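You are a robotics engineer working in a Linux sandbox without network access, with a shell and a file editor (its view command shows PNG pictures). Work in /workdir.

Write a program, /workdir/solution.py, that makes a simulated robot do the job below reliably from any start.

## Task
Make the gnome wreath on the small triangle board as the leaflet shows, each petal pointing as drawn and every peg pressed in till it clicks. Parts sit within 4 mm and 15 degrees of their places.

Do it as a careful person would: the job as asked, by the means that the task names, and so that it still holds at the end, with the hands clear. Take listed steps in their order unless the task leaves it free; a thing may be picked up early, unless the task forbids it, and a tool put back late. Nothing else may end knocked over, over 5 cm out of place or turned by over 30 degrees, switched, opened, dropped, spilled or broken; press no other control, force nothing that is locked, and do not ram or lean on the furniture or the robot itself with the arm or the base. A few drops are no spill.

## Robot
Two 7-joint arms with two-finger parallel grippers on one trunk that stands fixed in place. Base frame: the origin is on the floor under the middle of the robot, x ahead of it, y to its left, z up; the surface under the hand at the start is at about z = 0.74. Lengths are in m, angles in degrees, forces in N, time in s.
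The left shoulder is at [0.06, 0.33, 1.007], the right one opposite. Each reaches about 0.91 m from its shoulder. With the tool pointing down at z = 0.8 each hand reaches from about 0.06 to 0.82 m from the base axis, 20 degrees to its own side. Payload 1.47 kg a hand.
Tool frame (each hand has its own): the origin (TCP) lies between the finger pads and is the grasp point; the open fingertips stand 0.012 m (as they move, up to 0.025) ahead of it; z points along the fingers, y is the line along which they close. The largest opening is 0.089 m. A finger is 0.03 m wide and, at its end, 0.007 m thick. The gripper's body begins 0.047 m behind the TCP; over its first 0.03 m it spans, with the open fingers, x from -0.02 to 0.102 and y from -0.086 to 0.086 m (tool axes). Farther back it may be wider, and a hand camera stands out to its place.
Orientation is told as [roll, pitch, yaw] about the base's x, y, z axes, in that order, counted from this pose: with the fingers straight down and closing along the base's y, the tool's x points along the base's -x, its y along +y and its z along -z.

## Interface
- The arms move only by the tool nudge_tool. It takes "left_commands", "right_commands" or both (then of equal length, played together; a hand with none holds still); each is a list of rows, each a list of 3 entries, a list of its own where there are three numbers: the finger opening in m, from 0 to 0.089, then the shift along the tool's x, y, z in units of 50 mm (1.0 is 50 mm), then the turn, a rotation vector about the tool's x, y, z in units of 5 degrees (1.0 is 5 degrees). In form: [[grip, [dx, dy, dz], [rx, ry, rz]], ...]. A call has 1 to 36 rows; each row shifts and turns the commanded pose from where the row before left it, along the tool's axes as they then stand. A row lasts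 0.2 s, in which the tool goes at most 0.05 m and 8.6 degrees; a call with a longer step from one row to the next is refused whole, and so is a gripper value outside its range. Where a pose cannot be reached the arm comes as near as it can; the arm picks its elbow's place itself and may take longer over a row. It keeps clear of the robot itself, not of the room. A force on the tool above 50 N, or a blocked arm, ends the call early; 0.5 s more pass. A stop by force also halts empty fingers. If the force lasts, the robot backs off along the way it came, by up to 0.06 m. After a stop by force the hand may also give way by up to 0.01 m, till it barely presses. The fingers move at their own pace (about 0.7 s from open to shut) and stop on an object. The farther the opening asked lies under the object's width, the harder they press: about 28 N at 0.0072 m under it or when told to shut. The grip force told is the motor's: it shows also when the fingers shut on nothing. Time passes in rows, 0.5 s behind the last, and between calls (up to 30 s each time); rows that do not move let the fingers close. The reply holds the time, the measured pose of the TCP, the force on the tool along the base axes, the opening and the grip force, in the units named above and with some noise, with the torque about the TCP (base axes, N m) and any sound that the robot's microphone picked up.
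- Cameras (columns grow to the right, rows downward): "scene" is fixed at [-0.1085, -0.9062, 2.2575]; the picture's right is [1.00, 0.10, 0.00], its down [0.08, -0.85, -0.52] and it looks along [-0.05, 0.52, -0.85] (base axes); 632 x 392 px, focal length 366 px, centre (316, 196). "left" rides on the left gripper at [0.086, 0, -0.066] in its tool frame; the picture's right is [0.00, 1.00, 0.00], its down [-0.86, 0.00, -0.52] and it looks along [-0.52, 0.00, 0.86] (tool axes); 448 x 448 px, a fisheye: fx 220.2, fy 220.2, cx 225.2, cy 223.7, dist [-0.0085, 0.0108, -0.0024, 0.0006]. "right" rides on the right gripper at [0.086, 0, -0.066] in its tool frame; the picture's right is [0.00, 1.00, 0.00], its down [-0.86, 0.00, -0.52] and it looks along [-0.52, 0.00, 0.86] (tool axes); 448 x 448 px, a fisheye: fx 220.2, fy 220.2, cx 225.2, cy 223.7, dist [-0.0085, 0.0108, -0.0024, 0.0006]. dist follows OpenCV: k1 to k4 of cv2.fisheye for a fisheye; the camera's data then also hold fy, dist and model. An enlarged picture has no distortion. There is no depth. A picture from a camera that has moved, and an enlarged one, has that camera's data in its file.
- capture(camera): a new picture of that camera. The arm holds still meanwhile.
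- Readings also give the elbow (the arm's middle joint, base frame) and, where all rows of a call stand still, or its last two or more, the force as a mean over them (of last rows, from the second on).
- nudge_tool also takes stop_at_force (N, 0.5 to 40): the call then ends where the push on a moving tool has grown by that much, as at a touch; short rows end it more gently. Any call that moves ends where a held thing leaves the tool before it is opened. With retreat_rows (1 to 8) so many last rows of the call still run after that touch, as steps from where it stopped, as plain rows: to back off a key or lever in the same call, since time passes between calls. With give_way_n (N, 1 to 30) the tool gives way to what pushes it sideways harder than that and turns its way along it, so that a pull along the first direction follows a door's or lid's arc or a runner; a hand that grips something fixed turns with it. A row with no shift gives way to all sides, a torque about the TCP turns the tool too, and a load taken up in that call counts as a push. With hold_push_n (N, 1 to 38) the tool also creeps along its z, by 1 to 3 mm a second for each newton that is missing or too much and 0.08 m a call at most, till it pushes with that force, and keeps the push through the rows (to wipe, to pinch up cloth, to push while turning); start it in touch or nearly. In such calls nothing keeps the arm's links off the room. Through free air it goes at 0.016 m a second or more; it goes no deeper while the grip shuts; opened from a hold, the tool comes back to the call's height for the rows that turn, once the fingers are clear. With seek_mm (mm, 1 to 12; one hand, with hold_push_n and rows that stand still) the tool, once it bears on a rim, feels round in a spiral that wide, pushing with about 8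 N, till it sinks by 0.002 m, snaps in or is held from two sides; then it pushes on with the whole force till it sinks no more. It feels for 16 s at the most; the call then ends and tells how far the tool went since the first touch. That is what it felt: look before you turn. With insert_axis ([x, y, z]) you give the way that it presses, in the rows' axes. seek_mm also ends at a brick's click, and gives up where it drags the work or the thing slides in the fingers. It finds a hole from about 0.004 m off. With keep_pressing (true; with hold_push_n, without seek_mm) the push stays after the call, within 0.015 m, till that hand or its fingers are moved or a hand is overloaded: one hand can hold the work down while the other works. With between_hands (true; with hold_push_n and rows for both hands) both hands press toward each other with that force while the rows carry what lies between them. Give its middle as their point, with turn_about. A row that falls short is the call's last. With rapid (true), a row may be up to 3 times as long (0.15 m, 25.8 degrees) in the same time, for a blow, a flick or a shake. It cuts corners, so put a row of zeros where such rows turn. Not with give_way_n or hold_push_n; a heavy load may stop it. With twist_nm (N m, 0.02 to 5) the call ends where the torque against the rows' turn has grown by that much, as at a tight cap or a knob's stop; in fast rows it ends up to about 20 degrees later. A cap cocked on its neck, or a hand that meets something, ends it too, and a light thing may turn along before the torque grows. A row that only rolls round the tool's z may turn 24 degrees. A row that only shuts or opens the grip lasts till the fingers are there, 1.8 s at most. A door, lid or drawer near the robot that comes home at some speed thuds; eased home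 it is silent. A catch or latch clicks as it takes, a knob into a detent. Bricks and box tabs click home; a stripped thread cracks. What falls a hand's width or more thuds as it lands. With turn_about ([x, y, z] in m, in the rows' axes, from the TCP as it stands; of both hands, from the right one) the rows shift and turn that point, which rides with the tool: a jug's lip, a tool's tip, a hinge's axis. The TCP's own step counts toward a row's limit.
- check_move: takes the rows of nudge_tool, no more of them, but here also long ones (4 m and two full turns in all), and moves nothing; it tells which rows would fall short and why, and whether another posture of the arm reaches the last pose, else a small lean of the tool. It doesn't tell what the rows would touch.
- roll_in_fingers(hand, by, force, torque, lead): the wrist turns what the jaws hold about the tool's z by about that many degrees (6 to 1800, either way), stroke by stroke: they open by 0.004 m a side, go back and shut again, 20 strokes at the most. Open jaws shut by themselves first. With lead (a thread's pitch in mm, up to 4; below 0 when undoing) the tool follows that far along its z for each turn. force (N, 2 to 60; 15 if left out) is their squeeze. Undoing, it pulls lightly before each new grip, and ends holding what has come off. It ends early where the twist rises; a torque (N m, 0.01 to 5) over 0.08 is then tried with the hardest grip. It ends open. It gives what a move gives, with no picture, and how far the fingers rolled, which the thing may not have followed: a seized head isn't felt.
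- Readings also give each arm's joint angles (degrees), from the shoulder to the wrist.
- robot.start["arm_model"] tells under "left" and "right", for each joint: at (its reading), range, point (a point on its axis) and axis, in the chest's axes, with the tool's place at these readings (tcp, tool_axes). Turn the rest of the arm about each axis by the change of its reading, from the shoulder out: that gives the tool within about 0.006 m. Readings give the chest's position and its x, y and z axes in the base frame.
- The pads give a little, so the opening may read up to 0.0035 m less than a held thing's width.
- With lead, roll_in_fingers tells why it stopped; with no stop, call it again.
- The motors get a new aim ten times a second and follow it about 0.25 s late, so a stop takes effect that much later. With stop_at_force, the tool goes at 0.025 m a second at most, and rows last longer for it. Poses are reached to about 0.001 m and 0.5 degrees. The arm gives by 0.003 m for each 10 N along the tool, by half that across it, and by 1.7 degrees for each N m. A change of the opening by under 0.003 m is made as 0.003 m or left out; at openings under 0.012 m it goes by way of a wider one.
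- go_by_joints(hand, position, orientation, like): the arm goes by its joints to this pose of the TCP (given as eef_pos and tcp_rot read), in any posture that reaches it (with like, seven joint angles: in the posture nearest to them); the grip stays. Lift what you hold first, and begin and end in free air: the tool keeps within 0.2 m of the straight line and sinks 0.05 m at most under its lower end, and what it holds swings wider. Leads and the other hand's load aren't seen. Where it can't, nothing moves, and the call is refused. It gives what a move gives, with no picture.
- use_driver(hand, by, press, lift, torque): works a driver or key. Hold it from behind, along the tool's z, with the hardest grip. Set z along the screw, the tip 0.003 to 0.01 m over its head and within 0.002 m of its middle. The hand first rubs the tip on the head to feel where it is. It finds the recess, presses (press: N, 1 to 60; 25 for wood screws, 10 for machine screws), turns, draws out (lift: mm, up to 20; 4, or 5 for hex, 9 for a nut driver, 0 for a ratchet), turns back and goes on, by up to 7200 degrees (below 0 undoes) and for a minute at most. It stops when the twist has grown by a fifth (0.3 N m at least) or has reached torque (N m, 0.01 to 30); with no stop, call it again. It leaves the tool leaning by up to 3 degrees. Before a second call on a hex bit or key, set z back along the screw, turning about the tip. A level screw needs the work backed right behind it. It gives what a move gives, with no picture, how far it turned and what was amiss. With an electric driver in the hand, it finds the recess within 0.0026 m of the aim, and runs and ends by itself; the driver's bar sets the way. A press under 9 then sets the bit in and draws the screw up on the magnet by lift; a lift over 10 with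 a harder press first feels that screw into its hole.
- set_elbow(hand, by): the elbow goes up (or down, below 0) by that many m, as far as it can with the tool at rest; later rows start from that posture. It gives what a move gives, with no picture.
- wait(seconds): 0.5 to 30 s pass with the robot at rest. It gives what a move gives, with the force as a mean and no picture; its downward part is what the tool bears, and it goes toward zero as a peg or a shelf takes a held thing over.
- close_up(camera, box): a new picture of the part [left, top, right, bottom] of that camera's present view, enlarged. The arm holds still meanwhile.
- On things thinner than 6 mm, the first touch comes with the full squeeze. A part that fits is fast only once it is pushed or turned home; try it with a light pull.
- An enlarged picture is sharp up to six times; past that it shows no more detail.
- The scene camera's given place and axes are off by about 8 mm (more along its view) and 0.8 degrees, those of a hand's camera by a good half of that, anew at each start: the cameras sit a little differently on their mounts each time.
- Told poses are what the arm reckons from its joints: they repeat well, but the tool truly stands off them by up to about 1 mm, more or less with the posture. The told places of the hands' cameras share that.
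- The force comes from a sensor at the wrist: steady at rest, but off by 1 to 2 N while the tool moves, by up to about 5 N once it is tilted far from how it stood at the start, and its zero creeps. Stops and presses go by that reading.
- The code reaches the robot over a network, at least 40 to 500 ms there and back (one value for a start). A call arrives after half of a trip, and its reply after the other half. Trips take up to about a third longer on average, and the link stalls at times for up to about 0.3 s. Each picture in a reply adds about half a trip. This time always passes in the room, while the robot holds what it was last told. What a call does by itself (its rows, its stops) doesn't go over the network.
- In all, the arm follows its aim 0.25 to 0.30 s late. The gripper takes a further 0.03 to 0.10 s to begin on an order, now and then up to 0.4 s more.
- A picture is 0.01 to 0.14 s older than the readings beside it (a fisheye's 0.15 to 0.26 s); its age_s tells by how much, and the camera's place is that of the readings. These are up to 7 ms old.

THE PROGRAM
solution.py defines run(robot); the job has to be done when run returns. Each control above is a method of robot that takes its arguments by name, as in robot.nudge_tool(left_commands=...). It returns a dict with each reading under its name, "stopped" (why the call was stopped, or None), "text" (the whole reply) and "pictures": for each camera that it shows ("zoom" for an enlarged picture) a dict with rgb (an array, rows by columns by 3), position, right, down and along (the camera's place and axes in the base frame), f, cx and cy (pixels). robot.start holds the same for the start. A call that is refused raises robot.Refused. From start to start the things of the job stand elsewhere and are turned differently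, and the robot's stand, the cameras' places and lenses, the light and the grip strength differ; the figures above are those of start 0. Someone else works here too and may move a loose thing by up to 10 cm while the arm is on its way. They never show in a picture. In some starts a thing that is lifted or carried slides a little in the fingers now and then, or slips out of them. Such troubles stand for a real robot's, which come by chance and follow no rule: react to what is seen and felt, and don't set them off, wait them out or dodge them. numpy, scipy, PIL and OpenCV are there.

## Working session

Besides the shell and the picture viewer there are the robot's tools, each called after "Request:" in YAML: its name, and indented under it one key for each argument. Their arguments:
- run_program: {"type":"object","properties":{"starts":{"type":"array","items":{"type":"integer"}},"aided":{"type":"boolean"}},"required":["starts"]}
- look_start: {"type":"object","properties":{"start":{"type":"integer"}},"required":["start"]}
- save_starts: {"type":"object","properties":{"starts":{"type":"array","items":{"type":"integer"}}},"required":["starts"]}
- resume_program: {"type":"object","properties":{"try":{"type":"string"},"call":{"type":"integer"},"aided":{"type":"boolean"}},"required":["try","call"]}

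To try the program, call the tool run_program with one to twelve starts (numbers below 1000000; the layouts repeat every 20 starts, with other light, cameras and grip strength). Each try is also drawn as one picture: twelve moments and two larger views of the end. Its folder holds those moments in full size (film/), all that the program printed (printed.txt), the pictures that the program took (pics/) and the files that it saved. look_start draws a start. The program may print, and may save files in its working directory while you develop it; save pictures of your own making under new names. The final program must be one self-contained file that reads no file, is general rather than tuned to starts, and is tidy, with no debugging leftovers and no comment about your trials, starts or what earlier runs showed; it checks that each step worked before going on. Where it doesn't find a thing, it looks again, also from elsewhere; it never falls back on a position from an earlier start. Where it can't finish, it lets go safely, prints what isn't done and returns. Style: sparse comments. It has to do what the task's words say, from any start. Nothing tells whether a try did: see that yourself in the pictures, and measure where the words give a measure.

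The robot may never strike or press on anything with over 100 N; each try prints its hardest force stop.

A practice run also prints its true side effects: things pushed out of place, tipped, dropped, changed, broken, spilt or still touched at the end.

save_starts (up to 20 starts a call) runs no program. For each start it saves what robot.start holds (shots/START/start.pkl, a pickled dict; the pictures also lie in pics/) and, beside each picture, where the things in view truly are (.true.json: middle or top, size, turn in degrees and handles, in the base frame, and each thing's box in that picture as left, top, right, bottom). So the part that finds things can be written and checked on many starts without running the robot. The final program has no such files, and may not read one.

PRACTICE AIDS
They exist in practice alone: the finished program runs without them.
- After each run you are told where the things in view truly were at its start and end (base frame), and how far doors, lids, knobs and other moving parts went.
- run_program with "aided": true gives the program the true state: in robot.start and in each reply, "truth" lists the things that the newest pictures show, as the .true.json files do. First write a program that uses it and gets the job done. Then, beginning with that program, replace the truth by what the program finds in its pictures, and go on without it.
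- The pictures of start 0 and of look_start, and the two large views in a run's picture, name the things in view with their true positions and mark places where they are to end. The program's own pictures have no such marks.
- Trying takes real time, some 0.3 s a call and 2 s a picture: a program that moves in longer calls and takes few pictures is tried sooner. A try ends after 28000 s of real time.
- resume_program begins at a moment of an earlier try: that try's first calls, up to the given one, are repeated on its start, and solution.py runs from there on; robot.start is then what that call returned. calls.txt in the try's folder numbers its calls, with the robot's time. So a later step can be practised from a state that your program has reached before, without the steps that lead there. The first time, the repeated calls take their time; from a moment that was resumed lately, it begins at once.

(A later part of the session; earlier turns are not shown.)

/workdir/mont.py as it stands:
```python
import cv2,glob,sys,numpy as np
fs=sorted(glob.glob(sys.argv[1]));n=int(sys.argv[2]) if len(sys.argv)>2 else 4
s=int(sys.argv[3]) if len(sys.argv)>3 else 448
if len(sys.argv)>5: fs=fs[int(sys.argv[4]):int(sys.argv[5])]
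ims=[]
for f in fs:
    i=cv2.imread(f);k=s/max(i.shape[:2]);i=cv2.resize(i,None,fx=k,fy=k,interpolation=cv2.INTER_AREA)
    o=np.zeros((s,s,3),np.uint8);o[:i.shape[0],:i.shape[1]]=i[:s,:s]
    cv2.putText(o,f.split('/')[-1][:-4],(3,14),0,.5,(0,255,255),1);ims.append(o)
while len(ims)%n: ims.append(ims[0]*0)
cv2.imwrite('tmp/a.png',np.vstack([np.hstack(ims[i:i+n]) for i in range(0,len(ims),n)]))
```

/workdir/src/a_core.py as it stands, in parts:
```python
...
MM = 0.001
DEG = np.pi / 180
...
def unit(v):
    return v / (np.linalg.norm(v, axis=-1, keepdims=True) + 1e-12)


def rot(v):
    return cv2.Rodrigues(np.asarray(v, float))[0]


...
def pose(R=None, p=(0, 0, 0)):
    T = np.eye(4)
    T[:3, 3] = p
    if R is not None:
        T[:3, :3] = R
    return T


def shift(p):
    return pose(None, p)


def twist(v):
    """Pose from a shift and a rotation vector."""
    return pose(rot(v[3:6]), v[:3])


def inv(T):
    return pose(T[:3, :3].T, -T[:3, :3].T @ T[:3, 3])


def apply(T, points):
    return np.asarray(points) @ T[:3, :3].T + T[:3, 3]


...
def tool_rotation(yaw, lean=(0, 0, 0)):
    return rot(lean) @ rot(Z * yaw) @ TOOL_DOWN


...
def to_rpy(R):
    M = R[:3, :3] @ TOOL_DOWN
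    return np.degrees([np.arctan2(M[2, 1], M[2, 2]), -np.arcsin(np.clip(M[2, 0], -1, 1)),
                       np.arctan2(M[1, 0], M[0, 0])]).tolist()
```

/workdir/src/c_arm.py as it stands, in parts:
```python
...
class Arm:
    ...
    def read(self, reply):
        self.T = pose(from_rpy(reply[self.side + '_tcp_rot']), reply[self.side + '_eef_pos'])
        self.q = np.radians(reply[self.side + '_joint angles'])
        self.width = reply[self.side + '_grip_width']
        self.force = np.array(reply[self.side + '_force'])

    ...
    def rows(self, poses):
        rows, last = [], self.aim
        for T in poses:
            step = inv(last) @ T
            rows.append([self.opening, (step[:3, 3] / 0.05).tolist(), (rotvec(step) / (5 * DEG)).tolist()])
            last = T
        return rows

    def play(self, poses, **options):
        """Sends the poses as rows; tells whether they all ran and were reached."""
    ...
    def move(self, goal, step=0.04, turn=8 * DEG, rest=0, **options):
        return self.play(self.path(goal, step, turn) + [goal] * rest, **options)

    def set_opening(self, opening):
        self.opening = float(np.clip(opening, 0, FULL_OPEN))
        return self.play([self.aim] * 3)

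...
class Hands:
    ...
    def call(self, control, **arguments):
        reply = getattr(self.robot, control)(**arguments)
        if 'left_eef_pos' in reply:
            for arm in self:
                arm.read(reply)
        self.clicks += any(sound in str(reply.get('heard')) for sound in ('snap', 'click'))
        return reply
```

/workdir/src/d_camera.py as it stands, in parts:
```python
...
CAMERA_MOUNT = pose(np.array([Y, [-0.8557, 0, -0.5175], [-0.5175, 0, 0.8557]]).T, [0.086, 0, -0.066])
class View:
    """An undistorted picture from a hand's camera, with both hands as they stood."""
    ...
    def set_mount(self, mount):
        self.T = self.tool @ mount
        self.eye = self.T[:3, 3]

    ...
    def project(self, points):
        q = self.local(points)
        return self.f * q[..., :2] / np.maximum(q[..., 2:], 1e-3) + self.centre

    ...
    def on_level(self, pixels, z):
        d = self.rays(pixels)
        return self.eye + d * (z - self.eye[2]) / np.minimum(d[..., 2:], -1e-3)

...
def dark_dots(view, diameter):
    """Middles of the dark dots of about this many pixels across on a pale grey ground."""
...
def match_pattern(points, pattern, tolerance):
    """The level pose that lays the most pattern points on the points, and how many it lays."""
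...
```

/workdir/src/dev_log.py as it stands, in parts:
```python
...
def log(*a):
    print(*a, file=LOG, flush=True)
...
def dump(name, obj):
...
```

```bash
cd /workdir && ls runs && grep -c "out of reach" runs/01[0-2]*/log.txt; cat > data.py <<'EOF'
import pickle,glob,json,sys,numpy as np,cv2
def load_src(*names, g=None):
    g = g if g is not None else {}
    for n in names: exec(compile(open('/workdir/src/%s.py'%n).read(),n,'exec'),g)
    return g
def path(s):
    return glob.glob('/workdir/runs/01[0-2]_start%d/data.pkl'%s)[0]
def raw(s): return pickle.load(open(path(s),'rb'))
def grid(ims,n,s=None):
    out=[]
    for i in ims:
        if s:
            k=s/max(i.shape[:2]);i=cv2.resize(i,None,fx=k,fy=k,interpolation=cv2.INTER_AREA if k<1 else cv2.INTER_CUBIC)
            o=np.zeros((s,s,3),np.uint8);o[:i.shape[0],:i.shape[1]]=i[:s,:s];i=o
        out.append(i)
    while len(out)%n: out.append(out[0]*0)
    return np.vstack([np.hstack(out[i:i+n]) for i in range(0,len(out),n)])
def save(im,name='a'): cv2.imwrite('/workdir/tmp/%s.png'%name,im[...,::-1] if im.ndim==3 else im)
EOF
python3 -c "
from data import *
d=raw(15)
print(d.keys(), [v['rgb'].shape for v in d['survey']],[round(v['f']) for v in d['survey']], [v['rgb'].shape for v in d['close'][0][2]],[round(v['f']) for v in d['close'][0][2]])
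save(grid([v['rgb'] for v in d['survey']],4,448))
save(grid([v['rgb'] for c in d['close'] for v in c[2]][:24],6,320),'b')
"
```

```text
002_start1
003_start0
004_start0
005_start0
006_start0
007_start0
008_start0
009_start0
010_start0
010_start1
010_start4
011_start10
011_start11
011_start2
011_start3
011_start5
011_start6
011_start7
011_start8
011_start9
012_start12
012_start13
012_start14
012_start15
012_start16
012_start17
012_start18
012_start19
runs/010_start0/log.txt:0
runs/010_start1/log.txt:0
runs/010_start4/log.txt:0
runs/011_start10/log.txt:0
runs/011_start11/log.txt:0
runs/011_start2/log.txt:0
runs/011_start3/log.txt:0
runs/011_start5/log.txt:0
runs/011_start6/log.txt:0
runs/011_start7/log.txt:0
runs/011_start8/log.txt:0
runs/011_start9/log.txt:0
runs/012_start12/log.txt:0
runs/012_start13/log.txt:0
runs/012_start14/log.txt:0
runs/012_start15/log.txt:0
runs/012_start16/log.txt:0
runs/012_start17/log.txt:0
runs/012_start18/log.txt:0
runs/012_start19/log.txt:0
dict_keys(['layout', 'cal', 'survey', 'close', 'start', 'first', 'board']) [(448, 448, 3), (448, 448, 3), (448, 448, 3), (448, 448, 3), (448, 448, 3), (448, 448, 3), (448, 448, 3), (448, 448, 3)] [286, 286, 286, 286, 286, 286, 286, 284] [(448, 448, 3), (448, 448, 3), (448, 448, 3), (448, 448, 3)] [586, 590, 590, 397]
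```

View /workdir/tmp/a.png

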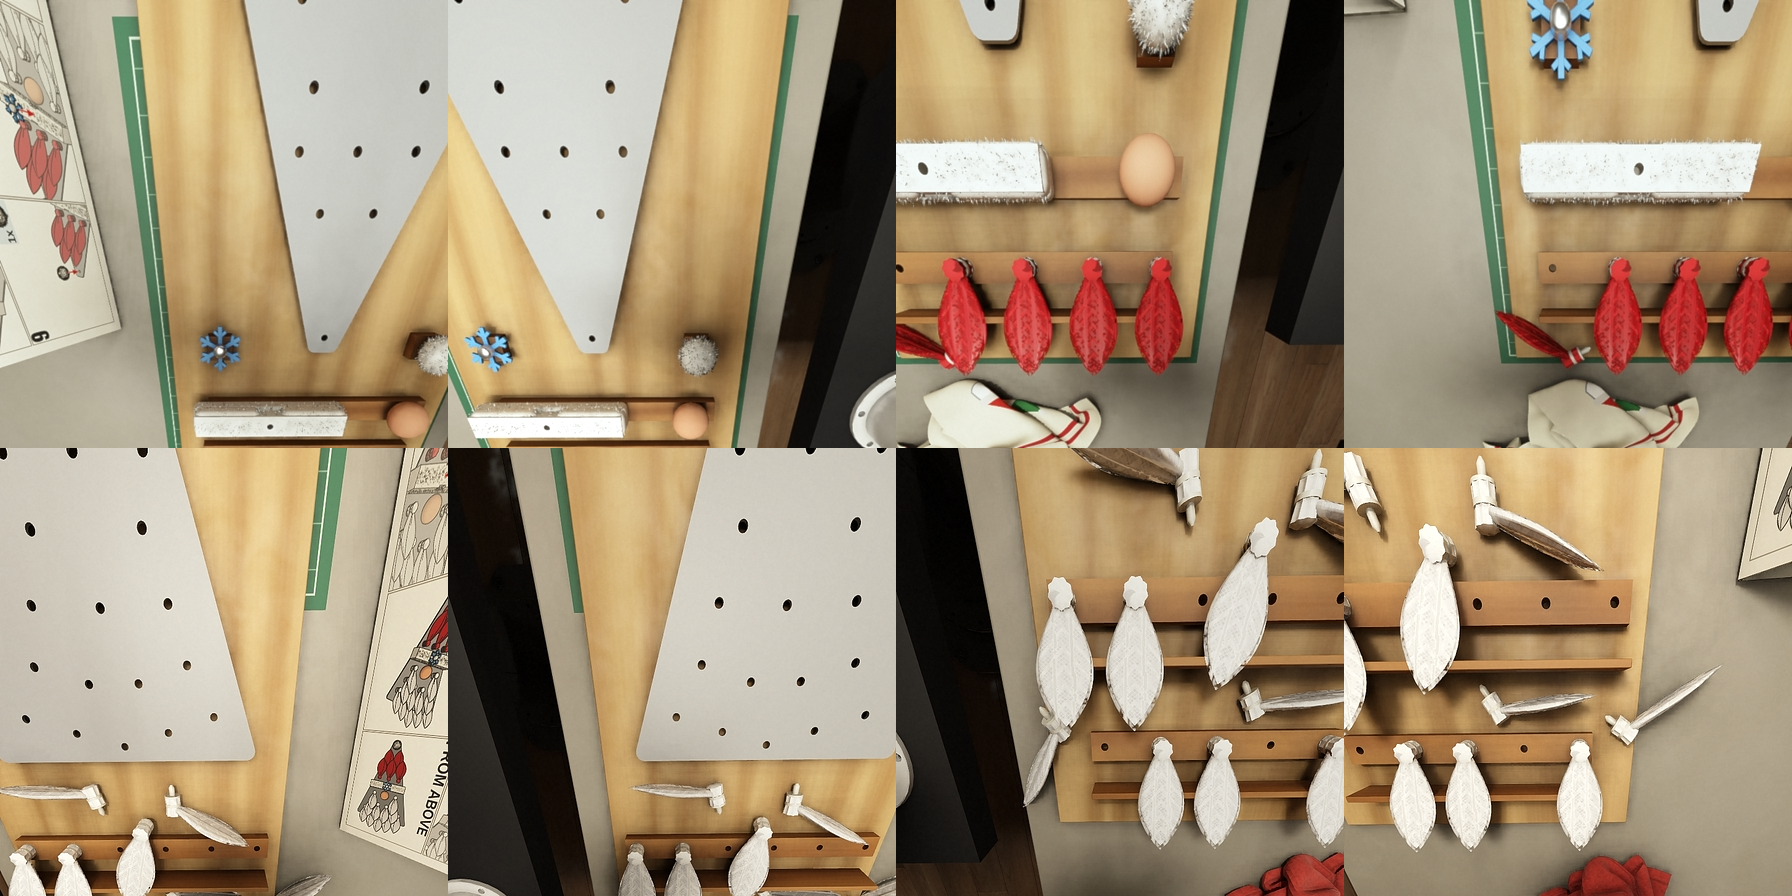

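View /workdir/tmp/b.png

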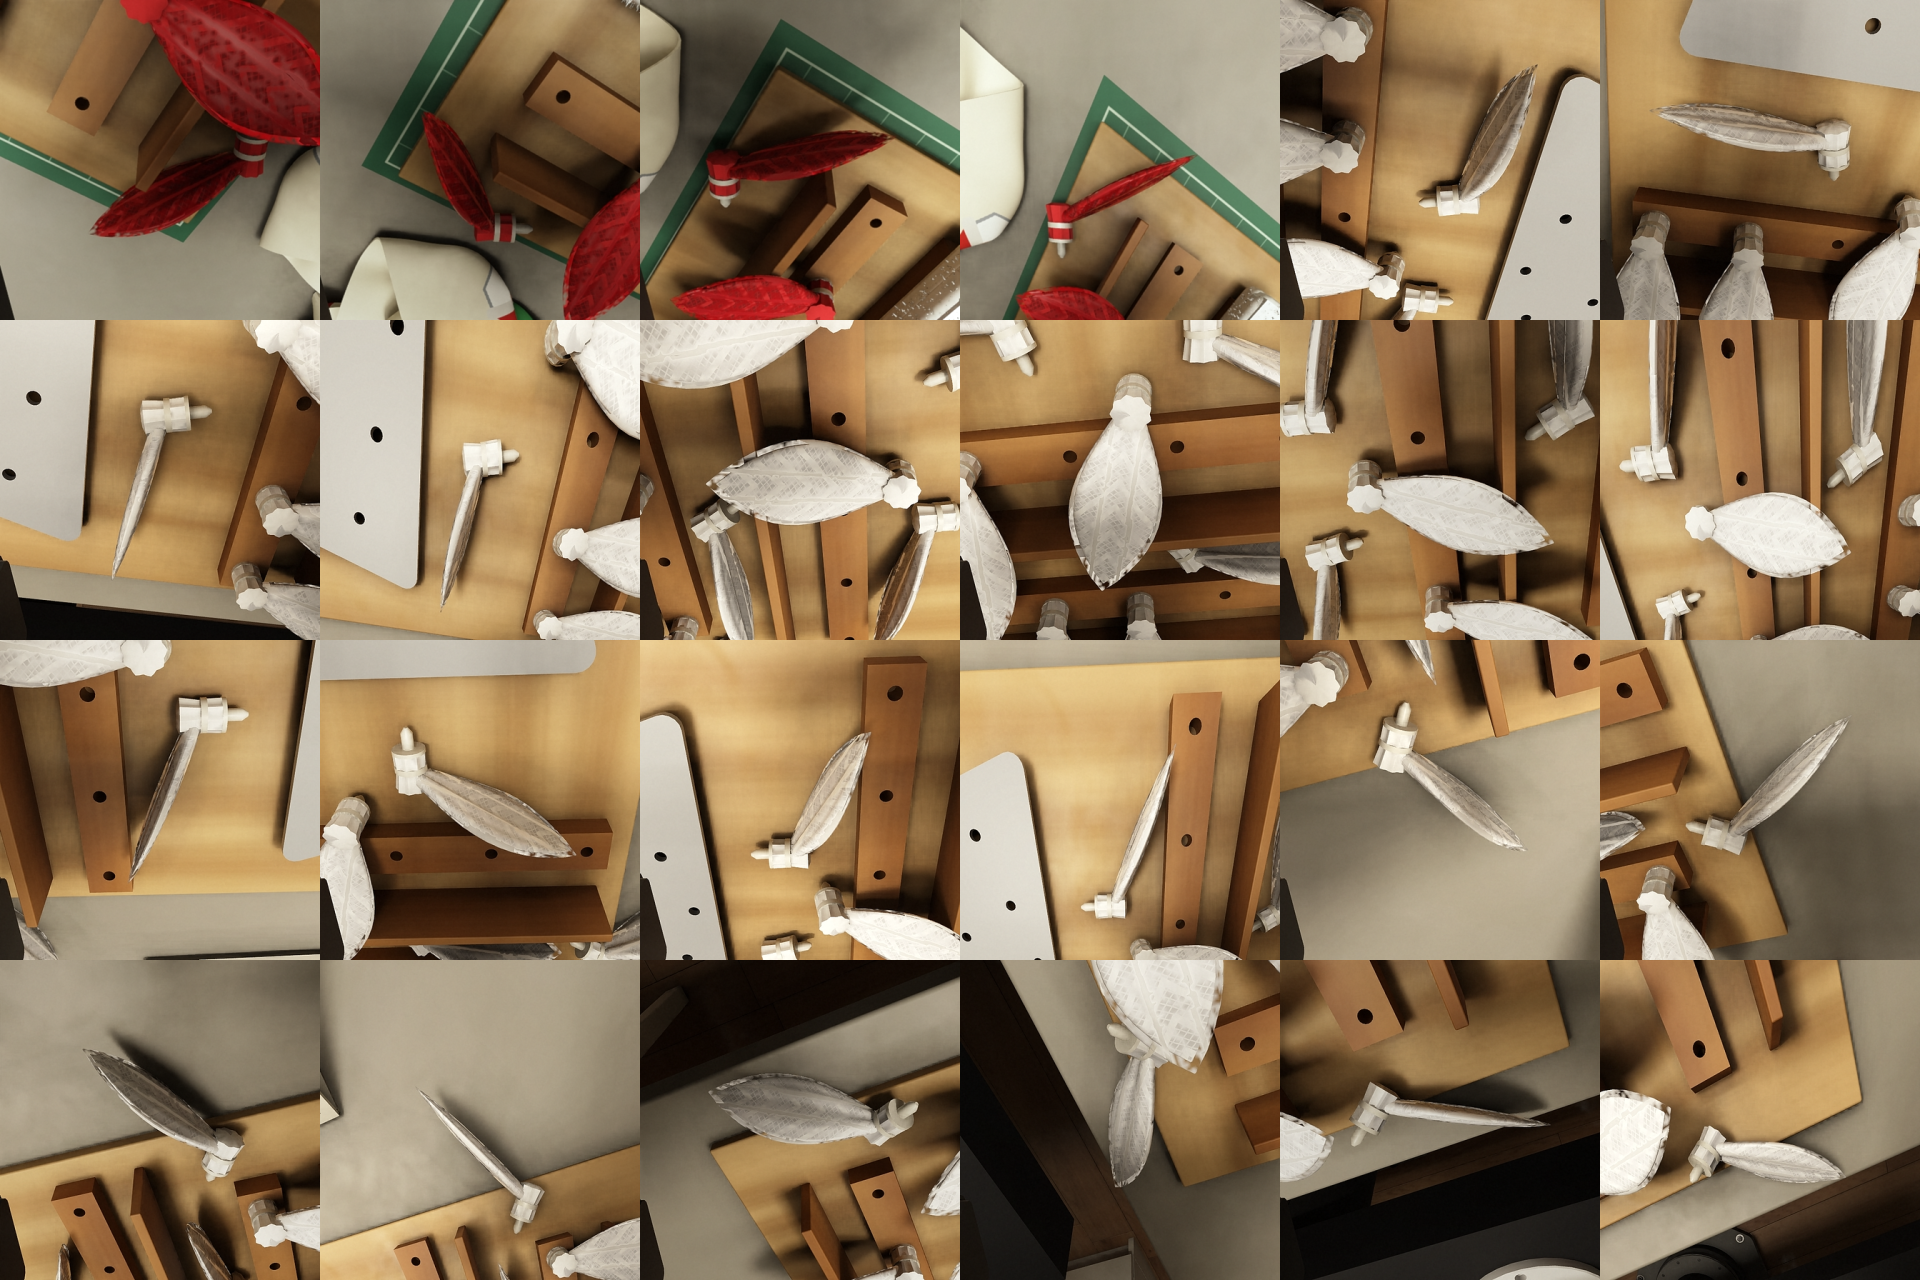

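```bash
cd /workdir && cat > cal_all.py <<'EOF'
from data import *
load_src('a_core','d_camera',g=globals())
HOLES = np.array([(-44,-134,0),(0,-146,0),(44,-134,0),(-88,-121,0),(88,-121,0),(-22,-94,0),(22,-94,0),(-66,-81,0),(66,-81,0),(-54,-41,0),(0,-43,0),(54,-41,0),(-40,0,0),(40,0,0),(-46,35,0),(0,35,0),(46,35,0),(-23,75,0),(23,75,0),(0,182,0)])*MM
def V(d,m=None): return View(d,d['side'],d['tool'],d['mount'] if m is None else m,d['hands'])
def obs(v,B):
    dots=dark_dots(v,6.5*MM*v.f/np.linalg.norm(v.eye-B[:3,3]))
    P=v.on_level(dots,B[2,3]); T,n=match_pattern(P,HOLES,5*MM)
    d,j=cKDTree(P).query(apply(T,HOLES)); ok=d<4*MM
    return np.nonzero(ok)[0],dots[j[ok]]
def level(x): return pose(rot(Z*x[3]),x[:3])
def calib(vs,O,B,Hh):
    def res(x):
        out=[]
        for v,(j,u) in zip(vs,O):
            v.set_mount(CAMERA_MOUNT@twist(x[:6])); out.append((v.project(apply(level(x[6:]),Hh[j]))-u).ravel())
        return np.concatenate(out+[x[:3]/0.02,x[3:6]/0.05])
    s=least_squares(res,np.r_[np.zeros(6),B[:3,3],0],loss='soft_l1',f_scale=0.3,x_scale=1e-3); res(s.x)
    return s
if __name__=='__main__':
    D={}
    for s in range(20):
        d=raw(s)
        for side in('left','right'):
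            vs=[V(c) for c in d['cal'] if c['side']==side]
            D[s,side]=(vs,[obs(v,d['board']) for v in vs],d['board'])
    Hh=HOLES.copy()
    for it in range(3):
        acc=[[] for _ in Hh];R={}
        for k,(vs,O,B) in D.items():
            r=calib(vs,O,B,Hh);R[k]=r
            for v,(j,u) in zip(vs,O):
                P=apply(inv(level(r.x[6:])),v.on_level(u,r.x[8]))
                for a,p in zip(j,P): acc[a].append(p)
        Hh=np.array([np.median(a,0) for a in acc]);Hh[:,2]=0
        print(np.round(Hh[:,:2]*1000,1).tolist())
    for k,r in R.items(): print(k,[len(o[0]) for o in D[k][1]],'rms %.2f'%np.sqrt(np.mean(r.fun**2)),np.round(r.x*1000,1).tolist())
    pickle.dump({k:(CAMERA_MOUNT@twist(r.x[:6]),level(r.x[6:])) for k,r in R.items()},open('cals.pkl','wb'))
EOF
python3 cal_all.py
```

```text
[[-44.0, -134.0], [0.0, -146.0], [44.0, -134.0], [-88.0, -121.0], [88.0, -121.0], [-22.0, -94.0], [22.0, -94.0], [-66.0, -81.0], [66.0, -81.0], [-54.0, -41.0], [-0.0, -43.0], [54.0, -41.0], [-40.0, -0.0], [40.0, -0.0], [-46.0, 35.0], [0.0, 35.0], [46.0, 35.0], [-23.0, 75.0], [23.0, 75.0], [0.0, 182.0]]
[[-44.0, -134.0], [0.0, -146.0], [44.0, -134.0], [-88.0, -121.0], [88.0, -121.0], [-22.0, -94.0], [22.0, -94.0], [-66.0, -81.0], [66.0, -81.0], [-54.0, -41.0], [0.0, -43.0], [54.0, -41.0], [-40.0, -0.0], [40.0, -0.0], [-46.0, 35.0], [0.0, 35.0], [46.0, 35.0], [-23.0, 75.0], [23.0, 75.0], [0.0, 182.0]]
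[[-44.0, -134.0], [0.0, -146.0], [44.0, -134.0], [-88.0, -121.0], [88.0, -121.0], [-22.0, -94.0], [22.0, -94.0], [-66.0, -81.0], [66.0, -81.0], [-54.0, -41.1], [0.0, -43.1], [54.0, -41.0], [-40.0, -0.0], [40.0, -0.1], [-46.0, 34.9], [0.0, 34.9], [46.0, 35.0], [-23.0, 74.9], [23.0, 74.9], [0.0, 181.9]]
(0, 'left') [18, 11, 19, 19, 19] rms 0.18 [-1.5, 3.1, -5.7, -11.6, -2.2, 0.1, 490.0, -2.4, 761.7, 2.9]
(0, 'right') [20, 20, 19, 20, 20] rms 0.20 [-0.3, -4.9, 1.9, -0.1, 2.3, -11.7, 490.3, -3.6, 762.2, 8.5]
(1, 'left') [19, 15, 19, 18, 19] rms 0.23 [1.6, 2.5, -6.6, 4.7, 4.4, -15.9, 489.4, -2.7, 762.1, 17.7]
(1, 'right') [19, 20, 19, 19, 20] rms 0.15 [-1.2, 1.0, 3.4, 2.9, 6.9, -3.6, 490.3, -2.9, 762.2, 4.9]
(2, 'left') [19, 16, 19, 19, 19] rms 0.09 [-4.3, -0.7, -6.4, 1.1, -0.8, 3.4, 440.3, -52.9, 762.3, -4.5]
(2, 'right') [15, 17, 12, 19, 16] rms 0.39 [-0.2, -4.2, 7.7, 4.8, 3.2, 12.2, 440.1, -51.7, 761.6, -5.6]
(3, 'left') [20, 15, 20, 20, 20] rms 0.10 [0.9, -0.9, 0.9, -2.8, 11.4, 6.7, 489.7, 46.6, 762.1, -4.6]
(3, 'right') [14, 14, 14, 14, 12] rms 0.23 [0.4, -4.3, 8.1, -3.9, -1.5, 0.2, 490.3, 46.6, 762.6, -5.6]
(4, 'left') [20, 16, 20, 20, 20] rms 0.21 [0.2, -2.6, -2.8, -2.6, 3.9, -7.4, 389.3, -3.2, 763.4, 4.4]
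(4, 'right') [15, 19, 12, 19, 16] rms 0.20 [-0.5, -6.2, 6.9, -4.3, -4.4, 7.5, 389.5, -2.1, 761.9, -1.0]
(5, 'left') [20, 15, 20, 20, 20] rms 0.13 [2.6, -4.4, -2.1, 3.8, -1.8, 6.0, 390.4, -3.2, 762.5, -5.1]
(5, 'right') [18, 19, 19, 20, 20] rms 0.13 [-2.3, 2.5, -4.4, 3.1, 5.2, 3.3, 389.9, -3.0, 762.3, -3.4]
(6, 'left') [11, 12, 6, 5, 8] rms 13.25 [22.1, -17.9, 28.3, -3.5, -147.9, 81.3, 487.9, -53.8, 739.3, -163.1]
(6, 'right') [20, 19, 19, 19, 20] rms 0.14 [1.1, 0.2, 4.3, -10.8, 1.9, 9.3, 490.0, -52.9, 762.1, -8.7]
(7, 'left') [20, 14, 20, 20, 20] rms 0.12 [-3.2, 0.9, 0.4, -2.4, -2.7, 8.9, 390.0, 47.0, 762.0, -3.8]
(7, 'right') [19, 20, 19, 20, 20] rms 0.21 [-2.6, -1.4, -0.0, 8.8, 3.6, 2.7, 389.5, 47.5, 761.9, -4.5]
(8, 'left') [20, 16, 20, 20, 18] rms 0.17 [1.1, 2.3, 4.4, 7.1, 10.7, 4.3, 439.4, -53.2, 762.2, 5.7]
(8, 'right') [20, 20, 17, 20, 20] rms 0.24 [1.5, -3.3, -0.0, -0.7, 2.2, -9.1, 439.8, -53.3, 762.5, 4.7]
(9, 'left') [10, 9, 13, 11, 10] rms 0.19 [-5.8, 3.7, -11.9, -1.9, 10.8, -17.4, 389.4, -52.6, 761.9, 21.2]
(9, 'right') [18, 19, 18, 19, 19] rms 0.12 [-2.2, -2.4, 5.9, -5.7, -1.6, 8.8, 389.8, -53.0, 762.4, -2.7]
(10, 'left') [20, 15, 20, 20, 19] rms 0.23 [-1.5, 2.3, -1.5, -0.6, 3.5, 1.9, 389.8, -103.2, 762.2, 6.7]
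(10, 'right') [19, 19, 19, 20, 20] rms 0.21 [4.5, -1.4, -6.0, 3.3, 11.0, -1.1, 390.3, -103.1, 762.7, 4.3]
(11, 'left') [20, 16, 20, 20, 20] rms 0.15 [-0.1, 0.1, -2.2, 9.1, -3.1, 7.8, 490.0, -52.7, 762.4, -6.5]
(11, 'right') [18, 19, 19, 20, 20] rms 0.17 [2.5, -0.9, 4.0, -0.1, -4.4, -10.6, 490.2, -52.8, 762.1, 9.8]
(12, 'left') [20, 14, 20, 20, 20] rms 0.34 [-3.3, -3.1, -5.1, -4.8, -9.0, -0.7, 438.8, 47.5, 763.1, -8.7]
(12, 'right') [20, 19, 19, 19, 20] rms 0.09 [-0.3, -1.3, -5.6, 4.5, 2.3, 2.2, 439.9, 47.5, 761.9, 4.7]
(13, 'left') [20, 15, 20, 20, 20] rms 0.24 [4.3, 2.2, -1.8, -5.6, 5.9, -15.5, 439.9, 97.3, 761.8, 15.8]
(13, 'right') [20, 20, 18, 19, 20] rms 0.16 [-1.1, -1.7, -3.5, 1.0, -8.8, 0.2, 440.5, 97.1, 762.3, -1.8]
(14, 'left') [20, 16, 20, 20, 19] rms 0.18 [-3.1, -1.5, 3.4, 0.5, 1.6, -2.4, 390.8, -52.7, 761.9, 0.0]
(14, 'right') [20, 20, 19, 20, 20] rms 0.12 [-0.6, 0.7, -1.1, 4.5, 1.5, -0.8, 390.2, -53.0, 761.8, 0.8]
(15, 'left') [20, 15, 20, 20, 20] rms 0.10 [-2.9, -1.8, -3.9, 0.3, 1.8, 5.3, 440.4, 46.6, 762.1, -3.3]
(15, 'right') [19, 20, 19, 20, 20] rms 0.11 [-5.5, 3.1, -0.9, -3.5, -2.4, 5.5, 440.2, 47.1, 762.2, 2.1]
(16, 'left') [20, 16, 20, 20, 19] rms 0.18 [-2.5, 4.1, -0.0, 3.4, 1.9, 0.6, 389.9, -102.8, 761.8, -2.5]
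(16, 'right') [20, 20, 19, 20, 20] rms 0.16 [-1.2, 2.4, -1.8, 2.9, 5.2, 7.8, 390.1, -102.4, 761.7, -5.4]
(17, 'left') [19, 14, 20, 20, 19] rms 0.12 [-4.4, 3.5, -4.3, 5.8, 2.5, -2.6, 440.1, 47.5, 761.9, -5.8]
(17, 'right') [20, 19, 19, 19, 19] rms 0.25 [4.7, 0.5, -6.2, 10.7, 0.7, -14.8, 440.6, 47.2, 762.3, 4.0]
(18, 'left') [20, 16, 19, 19, 18] rms 0.12 [6.7, -3.7, -6.0, 0.1, -9.7, -5.7, 390.2, -102.7, 761.8, 1.6]
(18, 'right') [20, 20, 19, 20, 20] rms 0.10 [-2.7, -0.8, -2.9, -2.7, -1.5, 1.9, 389.9, -102.7, 762.3, -2.3]
(19, 'left') [20, 16, 19, 19, 19] rms 0.23 [0.5, -1.7, -6.9, 3.3, -3.2, -2.9, 541.3, -52.8, 762.8, 8.3]
(19, 'right') [20, 19, 19, 19, 20] rms 0.13 [5.4, -4.4, -6.0, -2.3, -8.3, 1.3, 540.1, -52.9, 761.7, -0.5]
```

```bash
cd /workdir && python3 -c "
from data import *
ims=[]
for s in range(20):
    d=raw(s); ims+= [d['survey'][2]['rgb'],d['survey'][6]['rgb']]
save(grid(ims,8,240))
ims=[raw(6)['cal'][k]['rgb'] for k in (0,2,3)]+[raw(9)['cal'][k]['rgb'] for k in (0,2,3)]+[raw(3)['cal'][k]['rgb'] for k in (5,8)]
save(grid(ims,4,400),'b')
"
```

```text
(no output)
```

View /workdir/tmp/a.png

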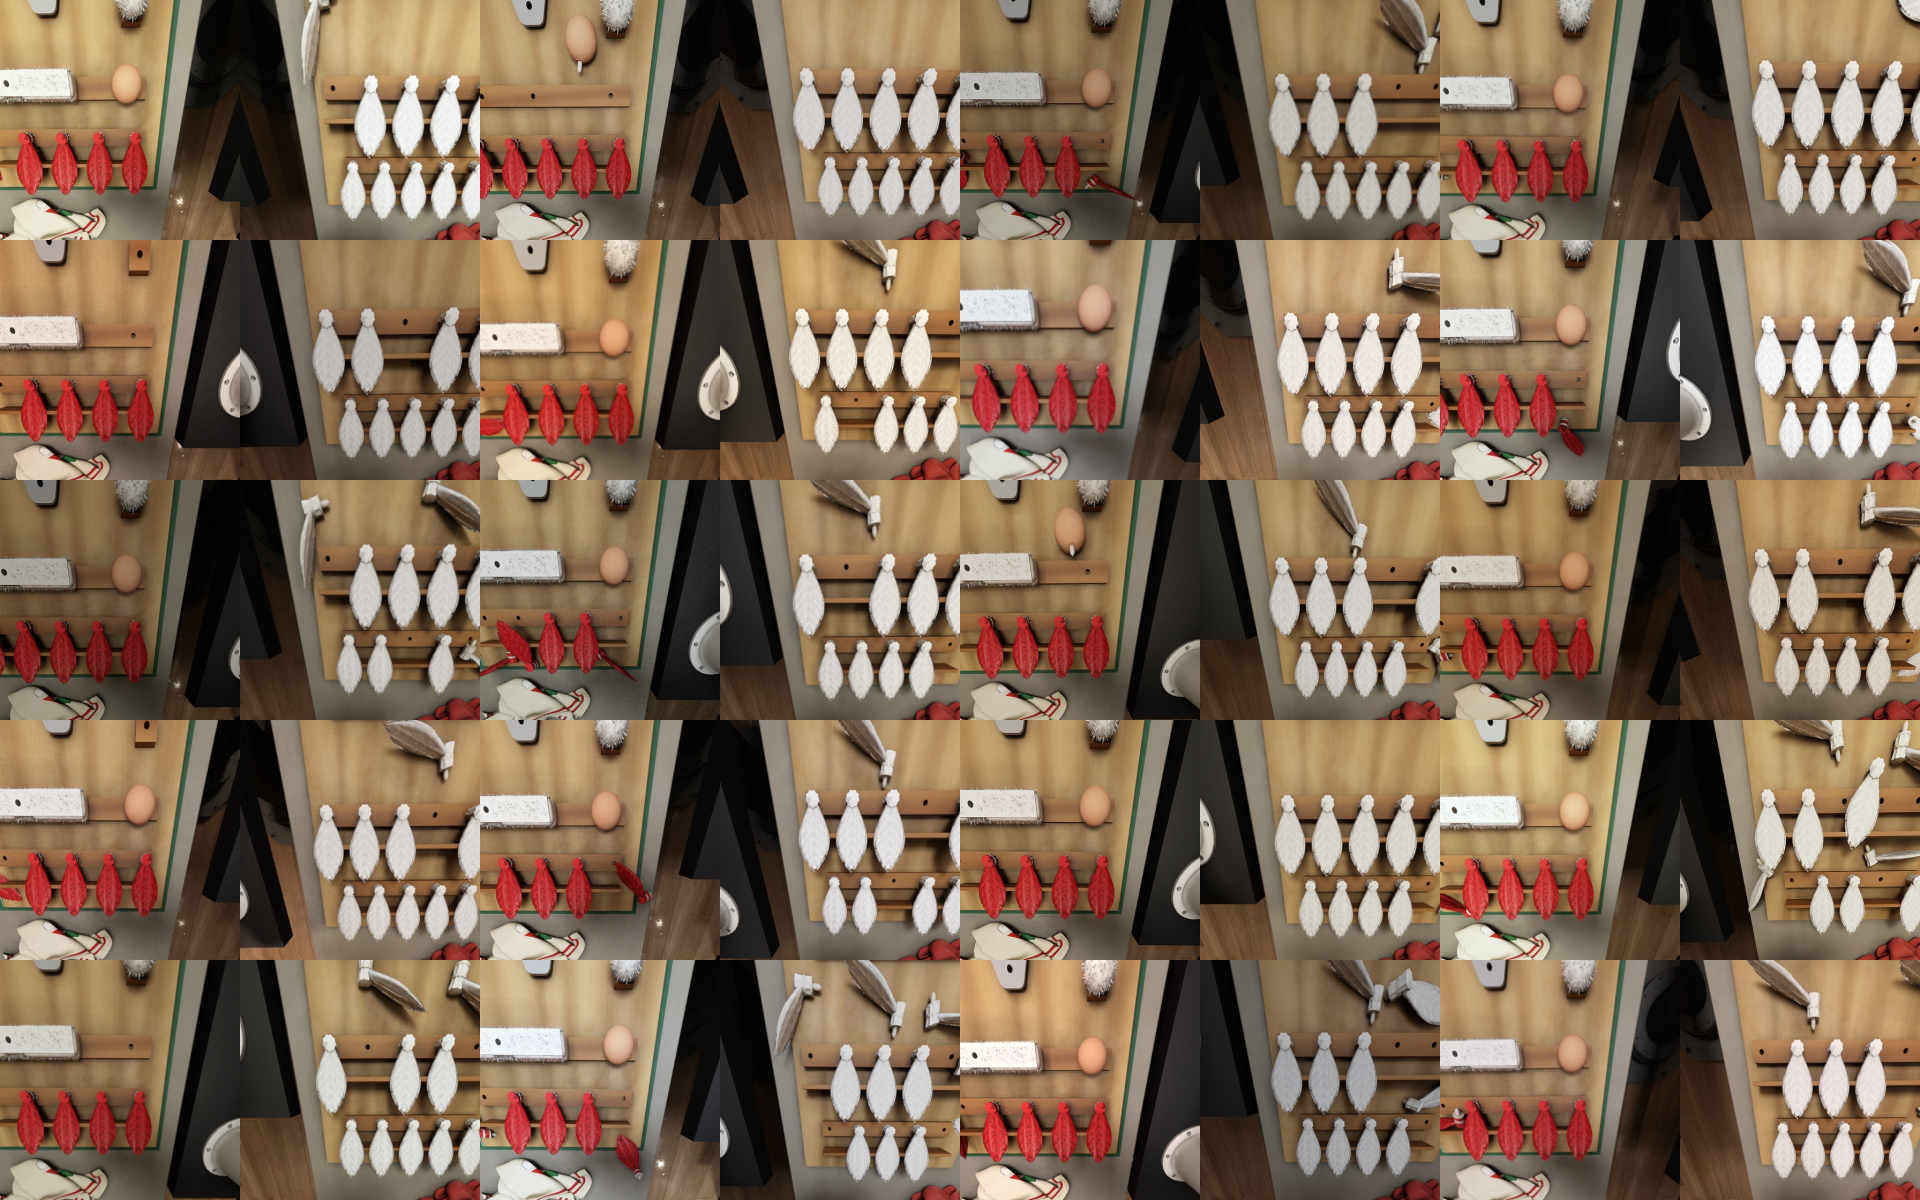

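View /workdir/tmp/b.png

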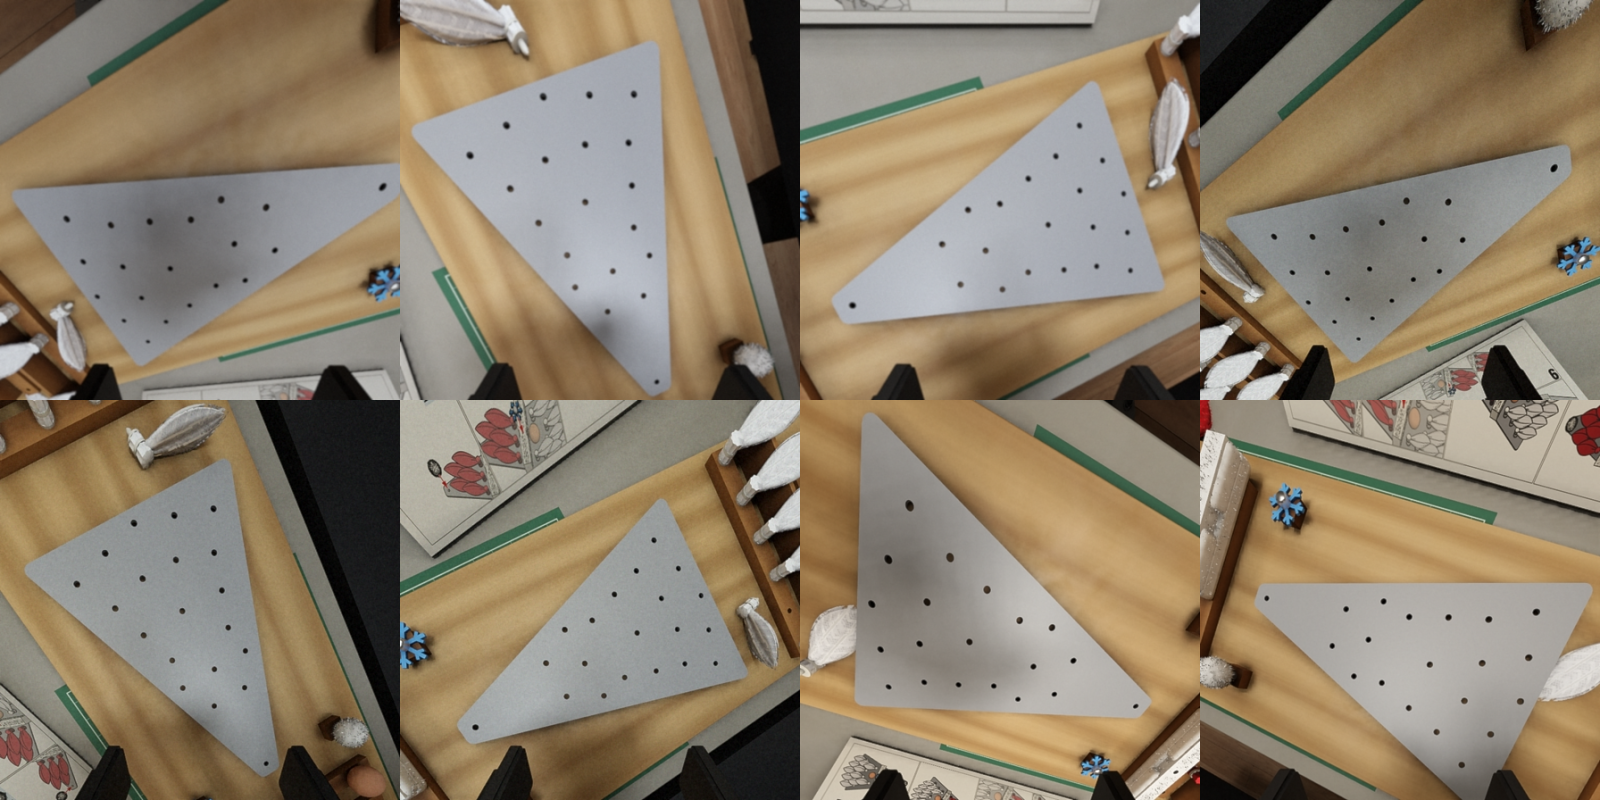

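```bash
cd /workdir && cat > src/dev_ho.py <<'EOF'
def run(robot):
    H = Hands(robot); L, R = H
    out = []
    def pics(tag):
        for a in H:
            r = H.call('capture', camera=a.side)
        r = H.call('close_up', camera='scene', box=[250,110,410,240])
    def check(a, goal):
        r = H.call('check_move', **{a.side + '_commands': a.rows(a.path(goal, 0.02, 8 * DEG)[:36])})
        log({k: v for k, v in r.items() if k != 'text'})
    P = pose(rot(-Z * 90 * DEG), [0.490 - 0.027, -0.003 - 0.2595, 0.763])
    gs = pose(np.array([-X, Y, -Z]).T, np.array([-4.5, 0, 31]) * MM)
    u = np.array([np.cos(26 * DEG), 0, np.sin(26 * DEG)])
    L.move(pose(tool_rotation(45 * DEG), [0.4, 0.25, 1.05]))
    R.opening = 0.036
    R.move(P @ gs @ shift(-Z * 0.06)); R.move(P @ gs, step=0.015, rest=1); R.set_opening(0)
    R.move(P @ gs @ shift(-Z * 0.15), step=0.03)
    # petal x along +X, stem top toward up-right
    zp = unit(np.array([0, -1.0, 1.0])); Ph = pose(np.array([X, np.cross(zp, X), zp]).T, [0.42, 0, 0.92])
    zt = -Y
    gl = pose(np.array([u, np.cross(zt, u), zt]).T, np.array([83.5, 0, 49.5]) * MM - u * 0.036 - zt * 0.015)
    log('left goal', to_rpy(Ph @ gl), 'right', to_rpy(Ph @ gs))
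    R.move(Ph @ gs, rest=2)
    L.opening = 0.035
    L.move(Ph @ gl @ shift(-Z * 0.1), rest=2); pics('a')
    check(L, Ph @ gl)
    check(L, Ph @ gl @ shift(Z * 0.05))
    log(L.move(Ph @ gl, step=0.015, rest=2)); pics('b')
    L.set_opening(0); pics('c')
    R.set_opening(0.036); pics('d')
    R.move(Ph @ gs @ shift(-Z * 0.07), step=0.02, rest=2); pics('e')
    for w in (0.004, 0.006, 0.0):
        L.set_opening(w); H.call('capture', camera='right')
    R.move(Ph @ gs, step=0.015, rest=2)
    R.set_opening(0); pics('f')
    L.set_opening(0.035); L.move(Ph @ gl @ shift(-Z * 0.1), step=0.02, rest=2); pics('g')
    L.move(pose(tool_rotation(45 * DEG), [0.4, 0.25, 1.05]))
    G = pose(rot(-Z * 90 * DEG), [0.490, -0.003 - 0.146, 0.7622])
    R.move(G @ gs @ shift(-Z * 0.06)); R.move(G @ gs @ shift(-Z * 0.016), step=0.015, rest=2); H.call('capture', camera='right')
    R.play([R.aim] * 3, hold_push_n=25, seek_mm=5)
    R.set_opening(0.036); R.move(R.aim @ shift(-Z * 0.08))
EOF
cat src/a_core.py src/c_arm.py src/d_camera.py src/dev_log.py src/dev_ho.py > solution.py
```

```text
(no output)
```

Request:
run_program:
  starts: [0]

```text
start 0: the program ran to its end; ended at 70 s after 51 calls; force stops 0; side effects: none; picture: runs/013_start0/film.png
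truly, at the start (base frame, m): white peg petal middle [0.343, -0.216, 0.768], turned -81.0 degrees; white peg petal middle [0.409, -0.3, 0.782], turned -90.0 degrees; white peg petal middle [0.463, -0.3, 0.782], turned -90.0 degrees; white peg petal middle [0.517, -0.3, 0.782], turned -90.0 degrees; white peg petal middle [0.571, -0.3, 0.782], turned -90.0 degrees; white peg petal middle [0.667, -0.236, 0.761], turned 121.0 degrees; white peg petal middle [0.382, -0.407, 0.782], turned -90.0 degrees; white peg petal middle [0.436, -0.407, 0.782], turned -90.0 degrees; white peg petal middle [0.49, -0.407, 0.782], turned -90.0 degrees; white peg petal middle [0.544, -0.407, 0.782], turned -90.0 degrees; white peg petal middle [0.598, -0.407, 0.782], turned -90.0 degrees; red peg petal middle [0.37, 0.37, 0.782], turned -90.0 degrees; red peg petal middle [0.43, 0.37, 0.782], turned -90.0 degrees; red peg petal middle [0.49, 0.37, 0.782], turned -90.0 degrees; red peg petal middle [0.55, 0.37, 0.782], turned -90.0 degrees; red peg petal middle [0.665, 0.361, 0.761], turned -66.0 degrees
truly, at the end (base frame, m): white peg petal middle [0.343, -0.216, 0.768], turned -81.0 degrees; white peg petal middle [0.409, -0.3, 0.782], turned -90.0 degrees; white peg petal middle [0.42, -0.16, 0.759], turned -145.0 degrees; white peg petal middle [0.517, -0.3, 0.782], turned -90.0 degrees; white peg petal middle [0.571, -0.3, 0.782], turned -90.0 degrees; white peg petal middle [0.667, -0.236, 0.761], turned 121.0 degrees; white peg petal middle [0.382, -0.407, 0.782], turned -90.0 degrees; white peg petal middle [0.436, -0.407, 0.782], turned -90.0 degrees; white peg petal middle [0.49, -0.407, 0.782], turned -90.0 degrees; white peg petal middle [0.544, -0.407, 0.782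], turned -90.0 degrees; white peg petal middle [0.598, -0.407, 0.782], turned -90.0 degrees; red peg petal middle [0.37, 0.37, 0.782], turned -90.0 degrees; red peg petal middle [0.43, 0.37, 0.782], turned -90.0 degrees; red peg petal middle [0.49, 0.37, 0.782], turned -90.0 degrees; red peg petal middle [0.55, 0.37, 0.782], turned -90.0 degrees; red peg petal middle [0.666, 0.361, 0.761], turned -67.0 degrees
```

```bash
cd /workdir && cut -c1-420 runs/013_start0/log.txt | grep -v "pic\|captu"; ls runs/013_start0/pics | grep png | tr '\n' ' '; python3 mont.py 'runs/013_start0/pics/*.png' 6 320
```

```text
   #1 1.8 nudge l 6  [0.3998, 0.2496, 1.0496] [0.1, 0.1, 45.1] F [-0.1, 0.4, 0.5] w 0.0887 q [31, -26, -14, 127, -6, 78, -115]  1.4s
   #2 5.0 nudge r 12  [0.4632, -0.2587, 0.8544] [0.0, 0.2, -90.2] F [-0.2, -0.4, 0.1] w 0.0359 q [67, -2, -57, 138, -3, 42, -77]  2.2s
   #3 6.8 nudge r 6  [0.4627, -0.2582, 0.7941] [0.1, 0.2, -90.0] F [-0.4, -0.2, 0.4] w 0.0359 q [65, 12, -54, 141, 18, 33, -93]  1.2s
   #4 8.5 nudge r 3  [0.4627, -0.2582, 0.7941] [0.1, 0.2, -90.0] F [-0.1, -0.3, 0.3] w 0.0127 q [65, 12, -54, 141, 18, 33, -93]  1.7s
   #5 10.3 nudge r 6  [0.4624, -0.2584, 0.9446] [0.0, 0.1, -89.9] F [0.0, -0.5, 0.3] w 0.0127 q [67, -17, -54, 131, -16, 60, -66]  2.2s
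left goal [41.94901497918563, 18.057736571549064, 160.97176019597032] right [45.0, -0.0, 0.0]
   #6 13.9 nudge r 15  [0.4157, -0.0223, 0.9418] [45.3, -0.1, 0.0] F [0.2, -0.1, -0.2] w 0.0127 q [110, -46, -81, 144, -14, 22, -143]  4.4s
   #7 17.9 nudge l 17  [0.471, 0.0574, 1.0253] [42.0, 17.9, 161.0] F [0.1, -0.9, 0.4] w 0.0348 q [29, -7, -10, 125, 51, 57, -35]  4.4s
   #11 check l every row is in reach
   #12 check l every row is in reach
   #13 20.9 nudge l 9  [0.4707, -0.0134, 0.954] [42.0, 18.0, 161.0] F [0.2, -0.7, 0.4] w 0.0348 q [33, 3, -5, 125, 61, 45, -40]  2.7s
True
   #17 22.9 nudge l 3  [0.4699, -0.0146, 0.9544] [41.5, 17.5, 161.1] F [-1.1, -3.4, 1.8] w 0.0055 q [33, 3, -5, 125, 60, 45, -39]  2.1s
   #21 24.7 nudge r 3  [0.415, -0.0217, 0.9419] [45.0, -0.2, -0.1] F [0.0, -0.3, -0.1] w 0.0355 q [110, -46, -80, 144, -14, 22, -143]  2.0s
   #25 26.8 nudge r 6  [0.4148, -0.0717, 0.9914] [45.0, -0.2, -0.1] F [0.3, -0.4, -0.3] w 0.0355 q [96, -52, -69, 143, -15, 35, -143]  2.2s
   #29 28.4 nudge l 3  [0.4707, -0.0131, 0.954] [42.0, 18.0, 161.0] F [0.3, -1.0, 0.1] w 0.0044 q [33, 3, -5, 125, 61, 45, -40]  1.3s
   #31 30.3 nudge l 3  [0.4707, -0.0131, 0.9541] [42.0, 18.0, 161.0] F [0.1, -0.8, 0.4] w 0.0061 q [33, 3, -5, 125, 61, 45, -40] {'heard': 'thud'} 2.6s
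   #33 31.9 nudge l 3  [0.4707, -0.0131, 0.954] [42.0, 18.0, 161.0] F [0.2, -1.0, 0.3] w 0.0 q [33, 3, -5, 125, 61, 45, -40]  1.0s
   #35 34.0 nudge r 7  [0.4158, -0.0222, 0.9419] [45.0, -0.2, -0.1] F [0.3, -0.3, -0.2] w 0.0355 q [110, -46, -80, 144, -15, 22, -143]  1.7s
   #36 35.4 nudge r 3  [0.4158, -0.0222, 0.9419] [45.0, -0.2, -0.1] F [0.3, -0.4, -0.4] w 0.0 q [110, -46, -80, 144, -15, 22, -143]  1.2s
   #40 37.4 nudge l 3  [0.4707, -0.0131, 0.954] [42.0, 18.0, 161.0] F [0.0, -0.7, 0.2] w 0.0348 q [33, 3, -5, 125, 61, 45, -40]  1.2s
   #41 39.4 nudge l 7  [0.471, 0.0573, 1.0249] [42.0, 18.0, 161.0] F [0.0, -1.0, 0.1] w 0.0348 q [28, -7, -10, 125, 51, 57, -35]  1.5s
   #45 43.4 nudge l 15  [0.3998, 0.2501, 1.0497] [0.1, 0.3, 44.7] F [0.0, -0.2, 0.2] w 0.0348 q [31, -26, -15, 127, -6, 78, -115]  3.0s
   #46 46.6 nudge r 13  [0.4903, -0.1446, 0.8532] [0.1, 0.0, -90.0] F [-0.3, -0.6, -0.1] w 0.0 q [147, -15, -122, 126, -18, 46, -53]  2.6s
   #47 48.3 nudge r 5  [0.4899, -0.1444, 0.8092] [0.2, 0.0, -89.9] F [0.0, -0.5, 0.3] w 0.0 q [152, -22, -128, 127, -26, 41, -47]  1.4s
   #49 67.0 nudge r 3 {'hold_push_n': 25, 'seek_mm': 5} [0.4887, -0.1431, 0.7861] [0.4, -0.1, -90.5] F [-0.2, -3.0, 8.9] w 0.0 q [154, -25, -130, 127, -32, 39, -43] {'the right tool went since the first touch': [-0.001, 0.0006, 0.0]} 49.9s
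   #50 69.0 nudge r 3  [0.4885, -0.143, 0.7864] [0.3, -0.1, -90.5] F [0.2, -0.5, 0.8] w 0.0359 q [154, -25, -130, 127, -32, 39, -43]  6.4s
   #51 70.1 nudge r 2  [0.4859, -0.1421, 0.8623] [0.2, -0.1, -90.0] F [0.0, -0.9, -0.5] w 0.0359 q [144, -15, -118, 126, -18, 47, -52]  1.6s
000_left.png 000_right.png 000_scene.png 011_left.png 012_right.png 013_zoom.png 017_left.png 018_right.png 019_zoom.png 021_left.png 023_right.png 024_zoom.png 026_left.png 027_right.png 028_zoom.png 030_left.png 031_right.png 032_zoom.png 035_right.png 037_right.png 039_right.png 043_left.png 044_right.png 045_zoom.png 049_left.png 050_right.png 051_zoom.png 056_right.png 
```

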